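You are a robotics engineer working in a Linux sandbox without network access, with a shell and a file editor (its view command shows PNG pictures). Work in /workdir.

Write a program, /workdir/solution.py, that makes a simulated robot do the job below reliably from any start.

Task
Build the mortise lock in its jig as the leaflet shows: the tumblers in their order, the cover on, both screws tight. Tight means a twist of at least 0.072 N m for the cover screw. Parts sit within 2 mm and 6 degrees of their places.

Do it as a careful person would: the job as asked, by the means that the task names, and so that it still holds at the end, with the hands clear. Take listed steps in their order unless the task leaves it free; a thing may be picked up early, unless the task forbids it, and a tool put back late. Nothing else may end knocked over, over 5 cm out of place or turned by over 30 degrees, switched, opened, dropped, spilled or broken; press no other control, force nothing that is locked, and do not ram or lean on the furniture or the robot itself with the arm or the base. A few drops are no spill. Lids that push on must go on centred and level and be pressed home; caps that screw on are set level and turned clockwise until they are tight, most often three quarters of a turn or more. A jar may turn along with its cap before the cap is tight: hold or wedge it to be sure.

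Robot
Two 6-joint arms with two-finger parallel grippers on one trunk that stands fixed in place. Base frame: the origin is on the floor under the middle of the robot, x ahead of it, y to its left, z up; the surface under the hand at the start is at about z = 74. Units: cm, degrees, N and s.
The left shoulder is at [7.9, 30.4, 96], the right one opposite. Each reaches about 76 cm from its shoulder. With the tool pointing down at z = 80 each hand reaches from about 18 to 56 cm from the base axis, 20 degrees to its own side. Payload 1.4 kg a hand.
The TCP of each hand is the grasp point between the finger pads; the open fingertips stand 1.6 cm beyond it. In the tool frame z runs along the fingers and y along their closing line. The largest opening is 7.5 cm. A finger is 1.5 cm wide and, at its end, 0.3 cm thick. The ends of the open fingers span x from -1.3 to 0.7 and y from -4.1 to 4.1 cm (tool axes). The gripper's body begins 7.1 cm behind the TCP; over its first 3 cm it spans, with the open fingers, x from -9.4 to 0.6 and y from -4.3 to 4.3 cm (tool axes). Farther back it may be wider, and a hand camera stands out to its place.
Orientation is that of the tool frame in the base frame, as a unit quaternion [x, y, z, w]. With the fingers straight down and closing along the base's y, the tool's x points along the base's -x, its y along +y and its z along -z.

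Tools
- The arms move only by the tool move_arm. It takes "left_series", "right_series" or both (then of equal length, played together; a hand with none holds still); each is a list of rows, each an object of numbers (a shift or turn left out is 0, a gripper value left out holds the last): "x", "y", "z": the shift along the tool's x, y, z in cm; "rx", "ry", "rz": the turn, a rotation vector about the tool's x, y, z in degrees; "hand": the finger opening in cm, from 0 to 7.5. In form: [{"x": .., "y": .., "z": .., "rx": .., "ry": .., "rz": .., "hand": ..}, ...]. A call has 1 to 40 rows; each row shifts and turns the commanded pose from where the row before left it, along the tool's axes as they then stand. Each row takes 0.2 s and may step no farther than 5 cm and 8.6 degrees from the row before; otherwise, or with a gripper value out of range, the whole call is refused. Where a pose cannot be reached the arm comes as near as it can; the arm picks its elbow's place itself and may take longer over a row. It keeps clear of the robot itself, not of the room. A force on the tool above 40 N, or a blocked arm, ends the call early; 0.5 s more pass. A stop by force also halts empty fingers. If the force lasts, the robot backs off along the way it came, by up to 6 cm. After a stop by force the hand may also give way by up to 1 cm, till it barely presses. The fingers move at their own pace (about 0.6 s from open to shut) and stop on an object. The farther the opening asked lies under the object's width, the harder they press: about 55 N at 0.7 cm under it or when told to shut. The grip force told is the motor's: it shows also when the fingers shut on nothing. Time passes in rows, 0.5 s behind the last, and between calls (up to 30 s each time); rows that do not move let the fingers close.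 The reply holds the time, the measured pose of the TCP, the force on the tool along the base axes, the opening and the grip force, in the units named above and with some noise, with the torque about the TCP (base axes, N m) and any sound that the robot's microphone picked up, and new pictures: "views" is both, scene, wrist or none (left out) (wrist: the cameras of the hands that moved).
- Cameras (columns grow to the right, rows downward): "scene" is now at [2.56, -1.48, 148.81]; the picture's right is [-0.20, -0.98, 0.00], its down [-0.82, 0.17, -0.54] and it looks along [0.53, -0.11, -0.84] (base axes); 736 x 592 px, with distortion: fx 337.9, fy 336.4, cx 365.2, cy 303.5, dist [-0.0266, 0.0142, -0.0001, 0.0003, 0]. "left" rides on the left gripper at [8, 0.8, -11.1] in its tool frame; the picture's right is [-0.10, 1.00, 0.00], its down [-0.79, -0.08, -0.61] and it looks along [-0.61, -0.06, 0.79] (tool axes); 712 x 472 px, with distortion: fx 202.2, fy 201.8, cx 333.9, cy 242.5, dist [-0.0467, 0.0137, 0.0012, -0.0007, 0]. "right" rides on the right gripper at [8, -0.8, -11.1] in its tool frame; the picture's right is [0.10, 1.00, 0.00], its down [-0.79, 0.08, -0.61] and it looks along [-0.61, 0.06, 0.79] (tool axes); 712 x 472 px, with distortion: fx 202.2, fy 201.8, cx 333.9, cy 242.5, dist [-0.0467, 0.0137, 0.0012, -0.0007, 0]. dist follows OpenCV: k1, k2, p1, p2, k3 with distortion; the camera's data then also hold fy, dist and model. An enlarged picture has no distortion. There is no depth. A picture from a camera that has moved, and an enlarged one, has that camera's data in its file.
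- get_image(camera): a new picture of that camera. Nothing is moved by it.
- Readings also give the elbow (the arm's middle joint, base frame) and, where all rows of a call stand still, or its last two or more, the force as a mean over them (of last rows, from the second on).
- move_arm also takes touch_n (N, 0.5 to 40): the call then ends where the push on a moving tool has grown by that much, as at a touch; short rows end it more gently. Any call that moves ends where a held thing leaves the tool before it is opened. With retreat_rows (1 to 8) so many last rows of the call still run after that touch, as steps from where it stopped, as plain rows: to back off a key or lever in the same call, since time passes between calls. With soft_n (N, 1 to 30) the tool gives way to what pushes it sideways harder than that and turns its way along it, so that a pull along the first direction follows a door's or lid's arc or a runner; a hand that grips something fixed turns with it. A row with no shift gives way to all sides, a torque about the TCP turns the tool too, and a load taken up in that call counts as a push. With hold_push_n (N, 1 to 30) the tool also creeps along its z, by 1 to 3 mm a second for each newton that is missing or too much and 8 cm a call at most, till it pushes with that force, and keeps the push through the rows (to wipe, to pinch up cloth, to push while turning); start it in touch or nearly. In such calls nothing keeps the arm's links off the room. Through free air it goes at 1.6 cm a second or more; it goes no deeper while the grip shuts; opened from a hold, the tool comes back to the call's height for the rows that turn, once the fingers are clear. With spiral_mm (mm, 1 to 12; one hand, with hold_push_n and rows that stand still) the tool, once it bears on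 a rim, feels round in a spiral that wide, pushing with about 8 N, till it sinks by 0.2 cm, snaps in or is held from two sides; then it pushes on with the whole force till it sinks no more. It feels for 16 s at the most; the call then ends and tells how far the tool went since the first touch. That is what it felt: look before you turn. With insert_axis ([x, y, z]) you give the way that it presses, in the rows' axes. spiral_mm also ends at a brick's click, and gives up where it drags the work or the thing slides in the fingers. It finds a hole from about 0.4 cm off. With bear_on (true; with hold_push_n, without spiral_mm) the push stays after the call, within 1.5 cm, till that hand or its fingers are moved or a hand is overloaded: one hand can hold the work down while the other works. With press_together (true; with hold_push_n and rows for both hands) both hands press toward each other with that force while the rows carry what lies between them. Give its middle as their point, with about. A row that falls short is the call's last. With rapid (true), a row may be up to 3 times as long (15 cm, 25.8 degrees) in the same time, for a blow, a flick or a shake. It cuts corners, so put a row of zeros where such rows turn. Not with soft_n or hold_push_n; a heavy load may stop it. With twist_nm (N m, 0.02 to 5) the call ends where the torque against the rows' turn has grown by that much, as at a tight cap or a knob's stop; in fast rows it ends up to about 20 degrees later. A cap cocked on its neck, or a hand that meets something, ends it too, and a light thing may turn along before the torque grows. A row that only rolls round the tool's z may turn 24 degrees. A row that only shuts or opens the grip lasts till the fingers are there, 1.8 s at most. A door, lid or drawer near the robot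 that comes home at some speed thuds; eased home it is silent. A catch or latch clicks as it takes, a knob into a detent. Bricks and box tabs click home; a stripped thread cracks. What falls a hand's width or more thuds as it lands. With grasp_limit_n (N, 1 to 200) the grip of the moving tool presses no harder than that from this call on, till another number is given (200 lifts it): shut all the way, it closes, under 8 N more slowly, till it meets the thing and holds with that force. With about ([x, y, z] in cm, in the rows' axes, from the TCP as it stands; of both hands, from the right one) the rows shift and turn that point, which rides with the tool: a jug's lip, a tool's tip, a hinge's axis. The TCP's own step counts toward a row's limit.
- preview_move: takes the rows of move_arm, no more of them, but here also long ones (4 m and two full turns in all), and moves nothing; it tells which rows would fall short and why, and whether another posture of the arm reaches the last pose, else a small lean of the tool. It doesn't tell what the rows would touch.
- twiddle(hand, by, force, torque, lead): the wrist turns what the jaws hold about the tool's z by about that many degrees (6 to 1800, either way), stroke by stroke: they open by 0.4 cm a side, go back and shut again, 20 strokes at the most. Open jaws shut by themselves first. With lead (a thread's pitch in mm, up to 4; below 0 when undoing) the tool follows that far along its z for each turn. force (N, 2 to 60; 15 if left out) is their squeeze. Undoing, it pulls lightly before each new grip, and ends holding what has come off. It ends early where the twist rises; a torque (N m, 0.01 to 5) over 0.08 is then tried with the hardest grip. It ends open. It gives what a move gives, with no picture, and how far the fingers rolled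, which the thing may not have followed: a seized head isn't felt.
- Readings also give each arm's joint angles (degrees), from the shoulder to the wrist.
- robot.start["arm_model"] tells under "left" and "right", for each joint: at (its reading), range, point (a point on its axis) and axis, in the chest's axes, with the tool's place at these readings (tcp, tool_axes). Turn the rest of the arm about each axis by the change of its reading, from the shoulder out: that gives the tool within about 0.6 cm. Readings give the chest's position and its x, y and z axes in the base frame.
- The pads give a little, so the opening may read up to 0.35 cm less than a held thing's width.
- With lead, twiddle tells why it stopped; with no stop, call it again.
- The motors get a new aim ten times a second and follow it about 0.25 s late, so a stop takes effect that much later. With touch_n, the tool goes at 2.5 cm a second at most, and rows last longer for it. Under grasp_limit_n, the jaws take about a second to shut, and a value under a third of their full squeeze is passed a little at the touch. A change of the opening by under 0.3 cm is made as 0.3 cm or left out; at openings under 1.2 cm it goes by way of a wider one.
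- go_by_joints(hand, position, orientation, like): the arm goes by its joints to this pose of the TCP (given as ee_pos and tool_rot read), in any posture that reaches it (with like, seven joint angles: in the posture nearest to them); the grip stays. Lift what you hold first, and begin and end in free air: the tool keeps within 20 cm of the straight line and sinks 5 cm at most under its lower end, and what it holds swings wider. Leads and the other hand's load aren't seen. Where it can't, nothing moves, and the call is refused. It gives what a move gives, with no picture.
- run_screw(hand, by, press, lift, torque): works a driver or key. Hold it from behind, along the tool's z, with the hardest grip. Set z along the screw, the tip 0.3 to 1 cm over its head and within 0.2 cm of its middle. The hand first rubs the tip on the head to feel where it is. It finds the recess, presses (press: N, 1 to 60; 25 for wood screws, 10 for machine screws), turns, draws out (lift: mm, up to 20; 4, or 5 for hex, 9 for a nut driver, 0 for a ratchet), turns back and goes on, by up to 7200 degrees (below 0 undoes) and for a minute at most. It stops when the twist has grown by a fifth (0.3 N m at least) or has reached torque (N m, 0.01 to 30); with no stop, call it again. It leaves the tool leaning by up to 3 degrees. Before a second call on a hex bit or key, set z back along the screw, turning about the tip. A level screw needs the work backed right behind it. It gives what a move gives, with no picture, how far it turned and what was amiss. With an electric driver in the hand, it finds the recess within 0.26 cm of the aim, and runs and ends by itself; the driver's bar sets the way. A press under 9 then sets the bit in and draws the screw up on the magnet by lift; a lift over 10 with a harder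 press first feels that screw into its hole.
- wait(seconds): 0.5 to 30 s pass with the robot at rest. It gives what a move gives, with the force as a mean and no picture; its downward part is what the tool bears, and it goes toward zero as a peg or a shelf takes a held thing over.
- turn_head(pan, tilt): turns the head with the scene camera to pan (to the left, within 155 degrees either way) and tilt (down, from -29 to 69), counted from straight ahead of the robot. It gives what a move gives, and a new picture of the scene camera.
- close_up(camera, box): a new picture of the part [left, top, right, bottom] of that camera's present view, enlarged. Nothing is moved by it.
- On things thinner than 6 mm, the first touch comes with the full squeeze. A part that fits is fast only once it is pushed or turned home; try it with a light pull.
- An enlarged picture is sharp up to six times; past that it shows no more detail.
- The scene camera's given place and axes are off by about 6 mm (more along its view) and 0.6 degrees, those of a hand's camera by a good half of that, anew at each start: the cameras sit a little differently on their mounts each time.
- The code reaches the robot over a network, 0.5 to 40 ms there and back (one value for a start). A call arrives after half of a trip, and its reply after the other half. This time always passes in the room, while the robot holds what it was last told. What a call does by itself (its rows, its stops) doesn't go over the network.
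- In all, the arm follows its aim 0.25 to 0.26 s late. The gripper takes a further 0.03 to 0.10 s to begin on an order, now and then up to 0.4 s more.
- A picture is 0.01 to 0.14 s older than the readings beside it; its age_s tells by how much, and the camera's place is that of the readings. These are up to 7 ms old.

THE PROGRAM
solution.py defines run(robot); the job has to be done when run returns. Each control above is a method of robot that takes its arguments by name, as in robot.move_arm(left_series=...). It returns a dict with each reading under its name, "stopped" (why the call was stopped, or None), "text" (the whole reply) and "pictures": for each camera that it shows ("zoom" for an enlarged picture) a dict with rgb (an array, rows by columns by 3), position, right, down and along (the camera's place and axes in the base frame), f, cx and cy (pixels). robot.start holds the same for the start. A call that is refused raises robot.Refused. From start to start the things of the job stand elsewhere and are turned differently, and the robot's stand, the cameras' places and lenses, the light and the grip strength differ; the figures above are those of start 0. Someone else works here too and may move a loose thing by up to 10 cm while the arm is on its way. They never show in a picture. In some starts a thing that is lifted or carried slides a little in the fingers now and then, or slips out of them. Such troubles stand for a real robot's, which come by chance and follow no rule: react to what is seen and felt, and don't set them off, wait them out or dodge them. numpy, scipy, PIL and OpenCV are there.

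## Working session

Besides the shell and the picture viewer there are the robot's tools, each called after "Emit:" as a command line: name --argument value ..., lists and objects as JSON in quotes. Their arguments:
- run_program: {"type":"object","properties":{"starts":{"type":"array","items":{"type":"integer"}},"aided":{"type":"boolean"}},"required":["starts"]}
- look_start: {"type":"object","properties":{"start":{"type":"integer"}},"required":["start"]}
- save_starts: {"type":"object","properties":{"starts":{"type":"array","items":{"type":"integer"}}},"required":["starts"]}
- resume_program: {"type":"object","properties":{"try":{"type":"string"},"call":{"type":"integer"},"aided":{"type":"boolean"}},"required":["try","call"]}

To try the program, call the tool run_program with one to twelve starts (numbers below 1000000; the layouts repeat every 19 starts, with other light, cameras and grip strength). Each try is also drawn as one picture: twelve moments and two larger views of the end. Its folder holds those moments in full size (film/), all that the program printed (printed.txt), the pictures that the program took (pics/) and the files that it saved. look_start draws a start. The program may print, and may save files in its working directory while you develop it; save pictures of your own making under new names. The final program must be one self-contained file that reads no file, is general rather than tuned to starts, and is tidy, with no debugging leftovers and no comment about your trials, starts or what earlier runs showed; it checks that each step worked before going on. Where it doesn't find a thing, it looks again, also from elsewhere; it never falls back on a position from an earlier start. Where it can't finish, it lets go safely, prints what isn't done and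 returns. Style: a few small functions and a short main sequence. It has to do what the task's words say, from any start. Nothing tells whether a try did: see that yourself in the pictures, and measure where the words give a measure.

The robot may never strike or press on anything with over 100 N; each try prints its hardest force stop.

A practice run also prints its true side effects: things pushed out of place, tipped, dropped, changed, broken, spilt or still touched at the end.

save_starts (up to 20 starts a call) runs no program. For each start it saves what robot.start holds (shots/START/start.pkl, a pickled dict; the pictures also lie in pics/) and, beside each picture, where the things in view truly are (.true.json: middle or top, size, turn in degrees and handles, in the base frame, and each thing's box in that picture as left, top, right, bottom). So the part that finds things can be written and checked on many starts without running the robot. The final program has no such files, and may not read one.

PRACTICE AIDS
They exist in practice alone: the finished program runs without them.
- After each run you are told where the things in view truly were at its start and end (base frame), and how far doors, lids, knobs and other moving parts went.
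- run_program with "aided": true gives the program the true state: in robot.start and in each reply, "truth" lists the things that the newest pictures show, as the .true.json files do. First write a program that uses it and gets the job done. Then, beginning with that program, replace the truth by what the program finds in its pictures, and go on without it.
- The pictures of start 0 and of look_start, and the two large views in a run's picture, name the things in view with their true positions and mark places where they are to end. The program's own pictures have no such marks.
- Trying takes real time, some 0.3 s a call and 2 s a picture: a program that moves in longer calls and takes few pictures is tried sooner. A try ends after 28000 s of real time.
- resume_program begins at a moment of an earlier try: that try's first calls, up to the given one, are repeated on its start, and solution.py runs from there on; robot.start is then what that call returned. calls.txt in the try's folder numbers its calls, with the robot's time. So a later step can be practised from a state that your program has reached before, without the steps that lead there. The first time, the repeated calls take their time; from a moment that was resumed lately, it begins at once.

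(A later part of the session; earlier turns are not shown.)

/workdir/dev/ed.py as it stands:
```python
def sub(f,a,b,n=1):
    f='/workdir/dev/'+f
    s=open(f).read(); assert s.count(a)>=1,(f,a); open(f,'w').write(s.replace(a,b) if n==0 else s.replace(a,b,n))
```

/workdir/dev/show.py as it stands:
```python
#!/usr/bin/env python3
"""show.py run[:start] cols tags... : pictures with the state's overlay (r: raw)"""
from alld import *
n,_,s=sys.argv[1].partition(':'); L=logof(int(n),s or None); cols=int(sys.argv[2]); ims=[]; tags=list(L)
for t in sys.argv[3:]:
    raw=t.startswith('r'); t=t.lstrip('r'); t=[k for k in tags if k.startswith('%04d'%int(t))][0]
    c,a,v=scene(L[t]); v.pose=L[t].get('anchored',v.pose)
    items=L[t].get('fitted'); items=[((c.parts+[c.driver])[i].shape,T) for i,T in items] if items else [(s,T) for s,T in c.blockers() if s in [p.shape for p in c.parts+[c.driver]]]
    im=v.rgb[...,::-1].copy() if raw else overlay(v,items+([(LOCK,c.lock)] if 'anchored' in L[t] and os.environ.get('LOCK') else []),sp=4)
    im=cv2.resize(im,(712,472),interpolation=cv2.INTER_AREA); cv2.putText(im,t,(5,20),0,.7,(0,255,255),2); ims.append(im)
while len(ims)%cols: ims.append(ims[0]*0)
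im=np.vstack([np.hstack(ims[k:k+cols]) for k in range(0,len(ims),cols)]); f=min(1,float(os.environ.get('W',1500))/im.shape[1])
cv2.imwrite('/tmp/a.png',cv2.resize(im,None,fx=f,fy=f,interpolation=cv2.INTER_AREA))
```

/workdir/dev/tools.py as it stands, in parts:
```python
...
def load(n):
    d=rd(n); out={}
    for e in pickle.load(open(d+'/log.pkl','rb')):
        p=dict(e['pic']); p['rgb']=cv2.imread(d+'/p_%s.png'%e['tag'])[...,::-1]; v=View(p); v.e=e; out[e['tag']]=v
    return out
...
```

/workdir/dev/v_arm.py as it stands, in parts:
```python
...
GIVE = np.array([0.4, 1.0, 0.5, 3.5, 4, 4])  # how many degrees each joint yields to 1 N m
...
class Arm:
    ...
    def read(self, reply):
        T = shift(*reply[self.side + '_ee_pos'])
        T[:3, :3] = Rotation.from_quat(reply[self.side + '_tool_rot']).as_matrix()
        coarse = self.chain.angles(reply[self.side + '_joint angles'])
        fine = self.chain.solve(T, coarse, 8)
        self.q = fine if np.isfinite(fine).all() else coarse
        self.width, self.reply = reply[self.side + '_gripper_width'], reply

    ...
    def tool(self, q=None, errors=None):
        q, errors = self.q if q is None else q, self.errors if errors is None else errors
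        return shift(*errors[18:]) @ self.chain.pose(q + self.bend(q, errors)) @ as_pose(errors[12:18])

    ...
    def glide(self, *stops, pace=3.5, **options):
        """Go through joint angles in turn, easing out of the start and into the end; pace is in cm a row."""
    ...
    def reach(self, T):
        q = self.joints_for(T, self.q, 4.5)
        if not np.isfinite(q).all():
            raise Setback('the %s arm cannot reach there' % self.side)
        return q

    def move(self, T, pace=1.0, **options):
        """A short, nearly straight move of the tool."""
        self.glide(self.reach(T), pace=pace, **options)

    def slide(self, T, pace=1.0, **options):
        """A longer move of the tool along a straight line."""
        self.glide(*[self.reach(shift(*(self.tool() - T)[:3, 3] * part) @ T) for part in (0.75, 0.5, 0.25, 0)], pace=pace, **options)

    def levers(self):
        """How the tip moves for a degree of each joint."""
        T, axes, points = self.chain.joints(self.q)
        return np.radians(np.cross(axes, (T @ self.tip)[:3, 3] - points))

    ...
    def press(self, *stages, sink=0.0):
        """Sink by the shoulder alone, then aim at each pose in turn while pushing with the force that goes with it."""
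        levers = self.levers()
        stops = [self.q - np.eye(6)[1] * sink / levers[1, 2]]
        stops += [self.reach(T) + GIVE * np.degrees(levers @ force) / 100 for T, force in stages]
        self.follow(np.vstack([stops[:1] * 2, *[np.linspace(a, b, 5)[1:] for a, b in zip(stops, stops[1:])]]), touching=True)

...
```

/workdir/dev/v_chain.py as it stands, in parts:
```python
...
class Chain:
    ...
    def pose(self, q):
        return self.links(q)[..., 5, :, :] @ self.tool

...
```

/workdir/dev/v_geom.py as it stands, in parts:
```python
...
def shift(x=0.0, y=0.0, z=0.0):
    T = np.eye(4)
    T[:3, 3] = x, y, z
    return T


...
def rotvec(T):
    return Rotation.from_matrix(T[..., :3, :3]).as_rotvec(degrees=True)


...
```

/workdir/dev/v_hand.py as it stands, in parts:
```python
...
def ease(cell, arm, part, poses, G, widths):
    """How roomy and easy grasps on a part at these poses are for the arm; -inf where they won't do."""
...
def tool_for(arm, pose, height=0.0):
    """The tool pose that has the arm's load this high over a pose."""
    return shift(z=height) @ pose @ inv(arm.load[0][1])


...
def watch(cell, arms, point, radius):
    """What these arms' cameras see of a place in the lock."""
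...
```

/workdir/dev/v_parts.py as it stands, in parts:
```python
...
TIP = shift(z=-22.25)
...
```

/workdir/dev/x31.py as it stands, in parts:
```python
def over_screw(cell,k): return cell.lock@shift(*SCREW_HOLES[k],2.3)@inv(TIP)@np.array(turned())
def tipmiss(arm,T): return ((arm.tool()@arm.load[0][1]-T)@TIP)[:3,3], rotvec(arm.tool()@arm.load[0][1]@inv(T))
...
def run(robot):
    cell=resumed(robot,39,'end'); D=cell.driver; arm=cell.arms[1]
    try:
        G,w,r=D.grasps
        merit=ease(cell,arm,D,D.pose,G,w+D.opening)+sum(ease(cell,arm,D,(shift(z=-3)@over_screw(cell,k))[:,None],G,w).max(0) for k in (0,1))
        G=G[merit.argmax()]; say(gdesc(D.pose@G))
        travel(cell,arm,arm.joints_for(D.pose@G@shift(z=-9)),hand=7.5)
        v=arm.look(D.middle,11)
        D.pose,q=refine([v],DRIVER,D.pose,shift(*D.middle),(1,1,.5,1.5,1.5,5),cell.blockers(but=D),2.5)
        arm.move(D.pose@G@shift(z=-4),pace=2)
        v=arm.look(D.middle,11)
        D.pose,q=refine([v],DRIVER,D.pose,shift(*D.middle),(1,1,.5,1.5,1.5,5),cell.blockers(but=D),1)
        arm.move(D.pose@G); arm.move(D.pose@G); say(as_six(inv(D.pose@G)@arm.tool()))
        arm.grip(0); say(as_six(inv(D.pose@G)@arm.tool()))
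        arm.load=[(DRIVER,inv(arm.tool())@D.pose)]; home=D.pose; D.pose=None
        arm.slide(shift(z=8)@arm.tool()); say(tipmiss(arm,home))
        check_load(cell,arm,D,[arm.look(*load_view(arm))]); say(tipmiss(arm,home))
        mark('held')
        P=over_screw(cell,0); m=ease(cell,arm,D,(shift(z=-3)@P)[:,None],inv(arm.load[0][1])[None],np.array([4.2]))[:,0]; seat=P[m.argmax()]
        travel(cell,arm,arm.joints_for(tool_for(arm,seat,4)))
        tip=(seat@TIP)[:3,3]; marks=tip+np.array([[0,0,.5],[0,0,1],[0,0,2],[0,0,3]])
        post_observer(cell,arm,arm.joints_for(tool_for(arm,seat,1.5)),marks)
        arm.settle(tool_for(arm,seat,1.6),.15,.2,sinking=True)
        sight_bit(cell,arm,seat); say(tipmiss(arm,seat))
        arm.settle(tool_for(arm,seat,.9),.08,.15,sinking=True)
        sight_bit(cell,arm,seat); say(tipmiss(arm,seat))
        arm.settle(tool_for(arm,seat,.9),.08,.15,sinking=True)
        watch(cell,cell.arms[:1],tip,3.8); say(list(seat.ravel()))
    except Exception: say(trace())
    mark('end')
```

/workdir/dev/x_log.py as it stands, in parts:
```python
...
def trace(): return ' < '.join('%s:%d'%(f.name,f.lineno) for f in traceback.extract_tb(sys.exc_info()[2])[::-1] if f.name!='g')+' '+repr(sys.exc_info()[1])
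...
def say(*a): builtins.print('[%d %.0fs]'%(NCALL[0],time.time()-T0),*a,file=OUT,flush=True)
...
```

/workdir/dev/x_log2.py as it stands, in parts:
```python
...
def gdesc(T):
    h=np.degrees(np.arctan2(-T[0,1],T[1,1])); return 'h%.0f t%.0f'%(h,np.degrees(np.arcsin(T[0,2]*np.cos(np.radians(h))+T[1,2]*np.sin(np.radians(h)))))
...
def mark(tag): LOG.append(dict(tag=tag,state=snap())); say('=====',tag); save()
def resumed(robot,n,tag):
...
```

Emit:
resume_program --try "041_start19" --call 609

```text
start 19: the program ran to its end; ended at 1006 s after 15 calls; force stops 0; side effects: mortise tools power is still touched; picture: runs/042_start19/film.png
truly, at the start (base frame, cm): latch bolt middle [51.6, 31.4, 74.8], turned -113.0 degrees; bolt spring middle [43.0, 10.1, 75.1], turned -90.0 degrees; spindle follower middle [32.8, 8.9, 75.6], turned 60.0 degrees; return rocker middle [50.9, 7.3, 74.7], turned 31.0 degrees; throw cam middle [38.7, 6.2, 75.2], turned -104.0 degrees; clutch motor middle [33.7, -2.1, 74.7], turned 178.0 degrees; deadbolt middle [51.2, -63.9, 74.8], turned -40.0 degrees; brass tumbler middle [33.0, -39.8, 75.4], turned -92.0 degrees; black tumbler middle [32.8, -45.3, 75.4], turned -92.0 degrees; steel tumbler middle [33.2, -34.3, 75.4], turned -92.0 degrees; bolt switch middle [29.7, -57.1, 74.7], turned -27.0 degrees; mortise cover middle [29.0, -20.2, 76.1], turned 73.0 degrees; cover screw middle [26.8, -37.0, 74.6], turned -178.0 degrees; cover screw middle [45.1, -39.6, 74.8], turned -82.0 degrees; cover plate rest middle [31.9, -13.0, 74.7], turned -92.0 degrees; bolt parts board middle [37.2, -41.4, 74.8], turned -92.0 degrees
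truly, at the end (base frame, cm): latch bolt middle [43.1, -9.2, 75.8], turned -90.0 degrees; spindle follower middle [46.5, -12.2, 75.9], turned -90.0 degrees; deadbolt middle [44.0, -19.6, 75.8], turned -90.0 degrees; mortise cover middle [45.5, -15.0, 77.4], turned -90.0 degrees; cover screw middle [49.3, -22.8, 76.8], turned -107.0 degrees; cover screw middle [41.8, -7.1, 76.8], turned -140.0 degrees; electric cross screwdriver middle [49.7, -41.7, 100.8], turned -88.0 degrees; way bar (green end pushed in: it drives in; red: o middle [49.0, -41.6, 95.7], slid to 0.5 (shut -0.5, open 0.5); electric cross screwdriver shaft middle [49.3, -41.5, 90.4], turned to -0.1 degrees (shut 0.0, open 360.0); cross screwdriver middle [58.8, -49.7, 84.1], turned -86.0 degrees; tool block middle [58.5, -45.6, 77.5], turned -86.0 degrees; bolt parts board middle [37.2, -41.5, 74.8], turned -92.0 degrees; mortise case middle [45.4, -15.0, 76.0], turned -90.0 degrees; mortise lock leaflet middle [68.3, -6.7, 87.3], turned -94.0 degrees
truly, parts that move: way bar (green end pushed in: it drives in; red: o slides from -5 (shut) to 5 (open) mm: 5 at the start, 5 to 5 on the way, 5 at the end; electric cross screwdriver shaft turns from 0 (shut) to 360 (open) degrees: -0.1 at the start, -0.1 to -0.1 on the way, -0.1 at the end
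```

```bash
cd /workdir/dev; ./lg 042 xxx
```

```text
610 want [-13.65 46.89 31.34 68.85 80.07 -20.31] miss [.04 -.41 .77 .26 .12 .09] [-5.2, 1.5, -5.9] ["right joints allow a turn about the tool's z of: [140.0, -100.0]"]
611 want [-14.78 32.56 53.46 61.92 79.56 -21.22] miss [-.05 -.64 .87 -.46 .52 .29] [4.6, -.7, -.7] ["right joints allow a turn about the tool's z of: [140.0, -90.0]"]
612 want [-16.24 22.02 66.7 59.27 79.32 -22.14] miss [-.17 -.32 .49 -.41 -.15 -.12] [4.1, -.2, -1.8] ["right joints allow a turn about the tool's z of: [140.0, -90.0]"]
613 want [-16.41 17.69 67.19 58.86 79.17 -22.26] miss [.02 -.02 .77 -.35 .02 -.06] [2.0, -.5, -3.3] ["right joints allow a turn about the tool's z of: [140.0, -90.0]"]
614 want [-16.39 13.68 67.95 58.51 79.19 -22.32] miss [-.26 -.3 .28 .13 -.22 -.13] [2.0, 1.3, -2.9] ["right joints allow a turn about the tool's z of: [140.0, -90.0]"]
615 want [-16.65 17.37 68.23 58.65 78.97 -22.45] miss [-.04 .54 -.08 .1 -.32 -.05] [-3.0, .2, -5.5] ["right joints allow a turn about the tool's z of: [140.0, -90.0]"]
616 want [-16.69 21.91 68.16 58.75 78.64 -22.51] miss [-.17 .01 -1.13 .1 -.1 -.15] [-.5, .1, -1.3] ["right joints allow a turn about the tool's z of: [140.0, -90.0]"]
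617 want [-16.86 21.92 63.02 58.85 78.54 -22.66] miss [.03 .83 -.09 .16 .09 .04] [-3.4, 1.4, -5.4] ["right joints allow a turn about the tool's z of: [140.0, -90.0]"]
618 want [-16.82 22.75 58.93 59.01 78.64 -22.62] miss [-.05 .14 .53 .42 -.01 -.05] [-1.8, .7, -5.2] ["right joints allow a turn about the tool's z of: [140.0, -90.0]"]
619 want [-16.87 22.89 63.46 59.43 78.62 -22.68] miss [.14 -.07 -.84 -.23 .09 .24] [2.8, -1.2, -.8] ["right joints allow a turn about the tool's z of: [140.0, -90.0]"]
620 want [-16.73 22.82 66.62 59.2 78.71 -22.44] miss [.05 -.04 .53 -.69 -.09 -.11] [-1.4, .1, -4.0] ["right joints allow a turn about the tool's z of: [140.0, -90.0]"]
621 want [-16.68 22.78 67.15 54.51 78.62 -22.55] miss [-.14 .09 -.27 1.08 -.01 -.12] [2.8, -1.7, -1.4] ["right joints allow a turn about the tool's z of: [140.0, -90.0]"]
622 want [-16.82 22.87 66.87 51.59 78.61 -22.67] miss [.01 -.04 .06 .43 .04 .04] [-4.4, 2.1, -6.0] ["right joints allow a turn about the tool's z of: [140.0, -90.0]"]
623 want [-16.81 22.82 66.94 56.02 78.66 -22.63] miss [.11 .16 -.4 -.34 .02 .19] [-3.0, 1.4, -5.7] ["right joints allow a turn about the tool's z of: [140.0, -90.0]"]
624 want [-16.7 22.98 66.53 59.68 78.68 -22.44] miss [.02 -.1 .1 -1.01 .01 .01] [2.3, -1.5, -.9] ["right joints allow a turn about the tool's z of: [140.0, -90.0]"]
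624 clock: 1006.3
left_ee_pos: [10.15, 54.19, 101.95]
left_tool_rot: [-.647, .761, .027, .035]
left_ft_force: [.0, 1.3, .5]
left_ft_torque: [.04, -.04, .02]
left_gripper_width: 7.46
left_gripper_force: .0
left_joint angles: [-80.4, -.3, .0, 95.3, 79.9, 89.8, .3]
left_elbow: [6.31, 31.78, 122.41]
right_ee_pos: [50.47, -41.62, 103.97]
right_tool_rot: [-.075, .955, -.002, .289]
right_ft_force: [2.3, -1.5, -.9]
right_ft_torque: [.03, -.03, -.01]
right_gripper_width: 4.18
right_gripper_force: 55.4
right_joint angles: [-16.6, 22.9, .0, 66.6, 58.7, 78.7, -22.4]
right_elbow: [17.78, -33.5, 120.31]
right joints allow a turn about the tool's z of: [140.0, -90.0]
chest position: [.01, .02, 96.0]
chest axes: [[1.0, .0, .0], [.0, 1.0, .0], [.0, .0, 1.0]]
head pan, tilt: [-7.0, 60.1]
624 ===== end
```

```bash
cd /workdir/dev; python3 - <<'E'
from ed import sub
sub('v_arm.py','''
    def slide(self, T, pace=1.0, **options):
        """A longer move of the tool along a straight line."""
        self.glide(*[self.reach(shift(*(self.tool() - T)[:3, 3] * part) @ T) for part in (0.75, 0.5, 0.25, 0)], pace=pace, **options)
''','')
sub('x31.py',"        arm.slide(shift(z=8)@arm.tool()); say(tipmiss(arm,home))\n","        for h in (1,2.5,4,5.5,7,8.2): arm.move(tool_for(arm,home,h)); say(tipmiss(arm,home))\n")
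sub('x31.py',"P=over_screw(cell,0); m=ease(cell,arm,D,(shift(z=-3)@P)[:,None],inv(arm.load[0][1])[None],np.array([4.2]))[:,0]; seat=P[m.argmax()]","seat=seats[0]; say(list(seats[1].ravel()))")
sub('x31.py',"        G=G[merit.argmax()]; say(gdesc(D.pose@G))\n","        G=G[merit.argmax()]; say(gdesc(D.pose@G))\n        seats=[over_screw(cell,k)[ease(cell,arm,D,(shift(z=-3)@over_screw(cell,k))[:,None],G[None],w[:1])[:,0].argmax()] for k in (0,1)]; pickle.dump(seats,open('seats.pkl','wb'))\n")
sub('x31.py',"; say(list(seats[1].ravel()))","")
sub('x31.py',"; say(list(seat.ravel()))","")
E
./m x_log x_log2 x31
```

```text
(no output)
```

Emit:
resume_program --try "039_start19" --call 599

```text
start 19: the program ran to its end; ended at 1049 s after 37 calls; force stops 0; side effects: mortise tools power is still touched; picture: runs/043_start19/film.png
truly, at the start (base frame, cm): latch bolt middle [51.6, 31.4, 74.8], turned -113.0 degrees; bolt spring middle [43.0, 10.1, 75.1], turned -90.0 degrees; spindle follower middle [32.8, 8.9, 75.6], turned 60.0 degrees; return rocker middle [50.9, 7.3, 74.7], turned 31.0 degrees; throw cam middle [38.7, 6.2, 75.2], turned -104.0 degrees; clutch motor middle [33.7, -2.1, 74.7], turned 178.0 degrees; deadbolt middle [51.2, -63.9, 74.8], turned -40.0 degrees; brass tumbler middle [33.0, -39.8, 75.4], turned -92.0 degrees; black tumbler middle [32.8, -45.3, 75.4], turned -92.0 degrees; steel tumbler middle [33.2, -34.3, 75.4], turned -92.0 degrees; bolt switch middle [29.7, -57.1, 74.7], turned -27.0 degrees; mortise cover middle [29.0, -20.2, 76.1], turned 73.0 degrees; cover screw middle [26.8, -37.0, 74.6], turned -178.0 degrees; cover screw middle [45.1, -39.6, 74.8], turned -82.0 degrees; cover plate rest middle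 [31.9, -13.0, 74.7], turned -92.0 degrees; bolt parts board middle [37.2, -41.4, 74.8], turned -92.0 degrees
truly, at the end (base frame, cm): latch bolt middle [43.1, -9.2, 75.8], turned -90.0 degrees; spindle follower middle [46.5, -12.2, 75.9], turned -90.0 degrees; deadbolt middle [44.0, -19.6, 75.8], turned -90.0 degrees; mortise cover middle [45.5, -15.0, 77.4], turned -90.0 degrees; cover screw middle [49.3, -22.8, 76.8], turned -107.0 degrees; cover screw middle [41.8, -7.1, 76.8], turned -140.0 degrees; electric cross screwdriver middle [41.7, -7.1, 93.6], turned -30.0 degrees; way bar (green end pushed in: it drives in; red: o middle [41.4, -7.5, 88.5], slid to 0.5 (shut -0.5, open 0.5); electric cross screwdriver shaft middle [41.7, -7.1, 83.2], turned to 0.6 degrees (shut 0.0, open 360.0); mortise lock leaflet middle [68.3, -6.7, 87.3], turned -94.0 degrees; mortise case middle [45.4, -15.0, 76.0], turned -90.0 degrees; latch parts board middle [38.5, 12.5, 74.5], turned -90.0 degrees; cover plate rest middle [31.9, -13.0, 74.7], turned -92.0 degrees; bolt parts board middle [37.2, -41.5, 74.8], turned -92.0 degrees
truly, parts that move: way bar (green end pushed in: it drives in; red: o slides from -5 (shut) to 5 (open) mm: 5 at the start, 5 to 5 on the way, 5 at the end; electric cross screwdriver shaft turns from 0 (shut) to 360 (open) degrees: 0.6 at the start, 0.6 to 0.6 on the way, 0.6 at the end
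```

```bash
cd /workdir/dev; ./lg 043 xxx
```

```text
599 h3 t36
602 refine 0602r q .81 [-.23 -.24 -.01 -.73 .06 -.12]
604 refine 0604r q .82 [.01 .22 -.02 -.06 .09 .22]
606 [-.11 -.01 .02 -.01 -.07 .12]
607 grip 0 4.18 54.6
607 [-.11 . .02 -.01 -.07 .12]
608 (array([-.04, .03, .5 ]), array([-.01, .14, -.01]))
609 (array([-.19, .11, 2.36]), array([.09, .26, .02]))
610 (array([-.29, . , 3.09]), array([. , .88, .11]))
611 (array([-.44, .05, 5.9 ]), array([.06, .62, .01]))
612 (array([-.64, .1 , 6.43]), array([.24, 1. , .07]))
613 (array([-.29, -.02, 8.15]), array([.17, .64, .05]))
614 refine 0614r q .85 [.04 .03 .16 .27 -.84 -.08]
614 (array([-.09, .06, 8.31]), array([.44, -.2 , -.03]))
614 ===== held
617 post_observer h-70 t30 [9. 24. 19.] own [-6. -12. 23.]
618 settle -2,3,-5
619 lock 0619l q .79 [-.01 -.01 .28 .34 .1 .12]
620 post_observer h50 t-15 [-6. 15. 28.] own [-6. -11. 22.]
621 lock 0621l q .72 [.13 -.22 -.12 .49 -.13 -.14]
621 refine 0619l,0621l q .79 [-.09 .2 .08 -1.03 .2 .21]
621 (array([-.16, .03, 1.62]), array([-1.19, .35, -.06]))
626 settle 7,2,-1 -7,4,17 2,-19,-14 14,14,12 12,0,15
627 lock 0627l q .74 [-.01 .14 -.16 .45 -.08 .02]
628 post_observer h-89 t59 [13. 22. 5.] own [-6. -12. 22.]
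629 lock 0629l q .77 [-.05 .53 -.14 .02 .13 -.1 ]
629 refine 0627l,0629l q .82 [.01 .01 -.05 .07 .03 .3 ]
629 (array([.12, .03, .99]), array([.04, -.28, .24]))
635 settle -10,18,0 -15,-23,-21 -1,19,7 7,-8,7 21,11,-4 -9,-0,-7
636 lock 0636l q .75 [.08 .12 .03 .06 .03 -.47]
636 ===== end
```

```bash
cd /workdir/dev; cat > x33.py <<'E'


def tipmiss(arm,T): return ((arm.tool()@arm.load[0][1]-T)@TIP)[:3,3], rotvec(arm.tool()@arm.load[0][1]@inv(T))
def brief(r): return [l for l in r['text'].split('\n') if not l.startswith(('left','right_e','right_t','right_j','right j','chest','head','right_g'))]
def run(robot):
    cell=resumed(robot,43,'end'); D=cell.driver; arm=cell.arms[1]; seat=pickle.load(open('/workdir/runs/043_start19/seats.pkl','rb'))[0]; tip=(seat@TIP)[:3,3]
    try:
        say(tipmiss(arm,seat))
        arm.read(cell.robot.run_screw(hand='right',by=3600,press=10,lift=4)); say(tipmiss(arm,seat),brief(arm.reply))
        watch(cell,cell.arms[:1],tip,3.8)
    except Exception: say(trace())
    mark('end')
E
./m x_log x_log2 x33
```

```text
(no output)
```

Emit:
resume_program --try "043_start19" --call 636

```text
start 19: the program ran to its end; ended at 1070 s after 2 calls; force stops 0; side effects: mortise tools power is still touched; picture: runs/044_start19/film.png
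truly, at the start (base frame, cm): latch bolt middle [51.6, 31.4, 74.8], turned -113.0 degrees; bolt spring middle [43.0, 10.1, 75.1], turned -90.0 degrees; spindle follower middle [32.8, 8.9, 75.6], turned 60.0 degrees; return rocker middle [50.9, 7.3, 74.7], turned 31.0 degrees; throw cam middle [38.7, 6.2, 75.2], turned -104.0 degrees; clutch motor middle [33.7, -2.1, 74.7], turned 178.0 degrees; deadbolt middle [51.2, -63.9, 74.8], turned -40.0 degrees; brass tumbler middle [33.0, -39.8, 75.4], turned -92.0 degrees; black tumbler middle [32.8, -45.3, 75.4], turned -92.0 degrees; steel tumbler middle [33.2, -34.3, 75.4], turned -92.0 degrees; bolt switch middle [29.7, -57.1, 74.7], turned -27.0 degrees; mortise cover middle [29.0, -20.2, 76.1], turned 73.0 degrees; cover screw middle [26.8, -37.0, 74.6], turned -178.0 degrees; cover screw middle [45.1, -39.6, 74.8], turned -82.0 degrees; cover plate rest middle [31.9, -13.0, 74.7], turned -92.0 degrees; bolt parts board middle [37.2, -41.4, 74.8], turned -92.0 degrees
truly, at the end (base frame, cm): latch bolt middle [43.1, -9.2, 75.8], turned -90.0 degrees; spindle follower middle [46.5, -12.2, 75.9], turned -90.0 degrees; deadbolt middle [44.0, -19.6, 75.8], turned -90.0 degrees; mortise cover middle [45.5, -15.1, 77.4], turned -90.0 degrees; cover screw middle [49.3, -22.8, 76.8], turned -107.0 degrees; cover screw middle [41.7, -7.1, 76.8], turned -140.0 degrees; electric cross screwdriver middle [39.9, -6.3, 89.5], turned -35.0 degrees; way bar (green end pushed in: it drives in; red: o middle [40.7, -5.9, 84.6], slid to 0.5 (shut -0.5, open 0.5); electric cross screwdriver shaft middle [42.2, -4.7, 79.5], turned to -43.1 degrees (shut 0.0, open 360.0); mortise lock leaflet middle [68.3, -6.7, 87.3], turned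 -94.0 degrees; mortise case middle [45.4, -15.0, 76.0], turned -90.0 degrees; cover plate rest middle [31.9, -13.0, 74.7], turned -92.0 degrees; latch parts board middle [38.5, 12.5, 74.5], turned -90.0 degrees; bolt parts board middle [37.2, -41.5, 74.8], turned -92.0 degrees
truly, parts that move: electric cross screwdriver shaft turns from 0 (shut) to 360 (open) degrees: 0.6 at the start, -43.1 to 0.6 on the way, -43.1 at the end; way bar (green end pushed in: it drives in; red: o slides from -5 (shut) to 5 (open) mm: 5 at the start, 5 to 5 on the way, 5 at the end
```

```bash
cd /workdir/dev; cat /workdir/runs/044*/log.txt
```

```text
[636 96s] (array([-0.09, -0.  ,  0.83]), array([-0.04, -0.  , -0.03]))
[637 205s]   STOPPED run_screw the bit has left its recess
[637 205s] (array([ 1.48,  3.25, -2.65]), array([  9.39, -12.43,  -4.13])) ['clock: 1070.2', 'right_ft_force: [0.9, 0.0, -0.5]', 'right_ft_torque: [0.05, -0.04, -0.03]', 'turned: 0.0', 'stopped: the bit has left its recess']
[638 206s] lock 0638l q 0.73 [-0.09  0.02 -0.06  0.02 -0.02 -0.59]
[638 206s] ===== end
```

```bash
cd /workdir/dev; cat > x33.py <<'E'


def tipmiss(arm,T): return ((arm.tool()@arm.load[0][1]-T)@TIP)[:3,3], rotvec(arm.tool()@arm.load[0][1]@inv(T))
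def brief(r): return [l for l in r['text'].split('\n') if not l.startswith(('left','right_e','right_t','right_j','right j','chest','head','right_g'))]
def run(robot):
    cell=resumed(robot,43,'end'); D=cell.driver; arm=cell.arms[1]; seat=pickle.load(open('/workdir/runs/043_start19/seats.pkl','rb'))[0]; tip=(seat@TIP)[:3,3]
    try:
        say(tipmiss(arm,seat))
        arm.press((tool_for(arm,seat),(0,0,-2)),sink=0.8); say(tipmiss(arm,seat),brief(arm.reply))
        watch(cell,cell.arms[:1],tip,3.8)
        base=arm.reach(tool_for(arm,seat)); per=GIVE*np.degrees(arm.levers()@[0,0,-1])/100; last=2
        for F in (4,6,8,10,12,14):
            rows=arm.rows(arm.command,arm.command+per*(F-last)); arm.command=arm.command+per*(F-last); last=F
            arm.read(cell.robot.move_arm(right_series=rows+[{}]*5)); say(F,tipmiss(arm,seat),brief(arm.reply))
            watch(cell,cell.arms[:1],tip,3.8)
        for k in range(3):
            arm.read(cell.robot.wait(seconds=1.5)); say(tipmiss(arm,seat),brief(arm.reply))
        watch(cell,cell.arms[:1],tip,3.8)
    except Exception: say(trace())
    mark('end')
E
./m x_log x_log2 x33
```

```text
(no output)
```

Emit:
resume_program --try "043_start19" --call 636

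```text
start 19: the program ran to its end; ended at 1070 s after 18 calls; force stops 0; side effects: mortise tools power is still touched; picture: runs/045_start19/film.png
truly, at the start (base frame, cm): latch bolt middle [51.6, 31.4, 74.8], turned -113.0 degrees; bolt spring middle [43.0, 10.1, 75.1], turned -90.0 degrees; spindle follower middle [32.8, 8.9, 75.6], turned 60.0 degrees; return rocker middle [50.9, 7.3, 74.7], turned 31.0 degrees; throw cam middle [38.7, 6.2, 75.2], turned -104.0 degrees; clutch motor middle [33.7, -2.1, 74.7], turned 178.0 degrees; deadbolt middle [51.2, -63.9, 74.8], turned -40.0 degrees; brass tumbler middle [33.0, -39.8, 75.4], turned -92.0 degrees; black tumbler middle [32.8, -45.3, 75.4], turned -92.0 degrees; steel tumbler middle [33.2, -34.3, 75.4], turned -92.0 degrees; bolt switch middle [29.7, -57.1, 74.7], turned -27.0 degrees; mortise cover middle [29.0, -20.2, 76.1], turned 73.0 degrees; cover screw middle [26.8, -37.0, 74.6], turned -178.0 degrees; cover screw middle [45.1, -39.6, 74.8], turned -82.0 degrees; cover plate rest middle [31.9, -13.0, 74.7], turned -92.0 degrees; bolt parts board middle [37.2, -41.4, 74.8], turned -92.0 degrees
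truly, at the end (base frame, cm): latch bolt middle [43.1, -9.2, 75.8], turned -90.0 degrees; spindle follower middle [46.5, -12.2, 75.9], turned -90.0 degrees; deadbolt middle [44.0, -19.6, 75.8], turned -90.0 degrees; mortise cover middle [45.5, -15.0, 77.4], turned -90.0 degrees; cover screw middle [49.3, -22.8, 76.8], turned -107.0 degrees; cover screw middle [41.7, -7.1, 76.4], turned 92.0 degrees; electric cross screwdriver middle [42.0, -7.1, 92.2], turned -28.0 degrees; way bar (green end pushed in: it drives in; red: o middle [41.7, -7.5, 87.2], slid to 0.5 (shut -0.5, open 0.5); electric cross screwdriver shaft middle [41.8, -7.1, 81.9], turned to -2495.8 degrees (shut 0.0, open 360.0); mortise lock leaflet middle [68.3, -6.7, 87.3], turned -94.0 degrees; mortise case middle [45.4, -15.0, 76.0], turned -90.0 degrees; latch parts board middle [38.5, 12.5, 74.5], turned -90.0 degrees; cover plate rest middle [31.9, -13.0, 74.7], turned -92.0 degrees; bolt parts board middle [37.2, -41.5, 74.8], turned -92.0 degrees
truly, parts that move: way bar (green end pushed in: it drives in; red: o slides from -5 (shut) to 5 (open) mm: 5 at the start, 5 to 5 on the way, 5 at the end; electric cross screwdriver shaft turns from 0 (shut) to 360 (open) degrees: 0.6 at the start, -2495.8 to 0.6 on the way, -2495.8 at the end
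```

```bash
cd /workdir/dev; ./lg 045
```

```text
636 (array([-.09, -. , .83]), array([-.04, -. , -.03]))
637 (array([-.29, -.05, .23]), array([-.11, .75, .39])) ['clock: 1050.5', 'right_ft_force: [-.5, .1, 2.1]', 'right_ft_torque: [-.1, .13, .0]']
639 4 (array([-.01, .16, .17]), array([.18, .38, .29])) ['clock: 1052.6', 'right_ft_force: [-1.0, -.2, 3.2]', 'right_mean force: [-1.06, -.44, 2.95]', 'right_ft_torque: [-.05, .08, -.02]']
641 6 (array([-.21, .29, .07]), array([.51, .86, .48])) ['clock: 1054.7', 'right_ft_force: [-1.5, -1.0, 4.7]', 'right_mean force: [-1.42, -.87, 6.16]', 'right_ft_torque: [-.09, .07, .03]']
643 8 (array([-.4 , -.08, -.11]), array([-.07, 1.28, .05])) ['clock: 1056.8', 'right_ft_force: [-1.8, -1.2, 6.5]', 'right_mean force: [-2.2, -1.56, 8.49]', 'right_ft_torque: [-.08, .23, .02]']
645 10 (array([.02, .04, -.32]), array([-.04, .97, .19])) ['clock: 1058.9', 'right_ft_force: [-1.8, -2.4, 13.3]', 'right_mean force: [-1.66, -1.39, 9.97]', 'right_ft_torque: [-.53, .37, .03]']
647 12 (array([-.2 , .06, -.71]), array([-.26, 1.1 , 2.15])) ['clock: 1061.0', 'right_ft_force: [-3.3, -2.1, 10.6]', 'right_mean force: [-1.4, -1.85, 10.64]', 'right_ft_torque: [-.32, .25, .4]', 'heard: click']
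649 14 (array([-.23, .03, -.75]), array([-.32, 1.19, 2.17])) ['clock: 1063.1', 'right_ft_force: [-2.1, -1.8, 13.1]', 'right_mean force: [-2.04, -2.04, 12.8]', 'right_ft_torque: [-.31, .25, .3]']
651 (array([-.23, .03, -.75]), array([-.32, 1.19, 2.17])) ['clock: 1065.5', 'right_ft_force: [-.8, -2.1, 13.6]', 'right_mean force: [-2.02, -1.96, 12.56]', 'right_ft_torque: [-.33, .24, .28]']
652 (array([-.22, .03, -.75]), array([-.32, 1.19, 2.17])) ['clock: 1067.5', 'right_ft_force: [-2.7, -2.2, 12.1]', 'right_mean force: [-1.87, -2.25, 12.83]', 'right_ft_torque: [-.33, .24, .29]']
653 (array([-.22, .03, -.75]), array([-.32, 1.19, 2.17])) ['clock: 1069.5', 'right_ft_force: [-2.3, -2.7, 12.5]', 'right_mean force: [-1.85, -2.18, 12.74]', 'right_ft_torque: [-.3, .27, .3]']
654 ===== end
```

```bash
cd /workdir/dev; ./show.py 45 3 r638 r644 r654; python3 - <<'E'
import cv2,numpy as np
im=[cv2.imread('/workdir/runs/045_start19/p_%s.jpg'%t) for t in ('0638l','0644l','0646l','0654l')]
cv2.imwrite('/tmp/a.png',np.hstack([cv2.resize(i[136:336,256:456],None,fx=1.8,fy=1.8,interpolation=cv2.INTER_CUBIC) for i in im]))
E
```

```text
(no output)
```

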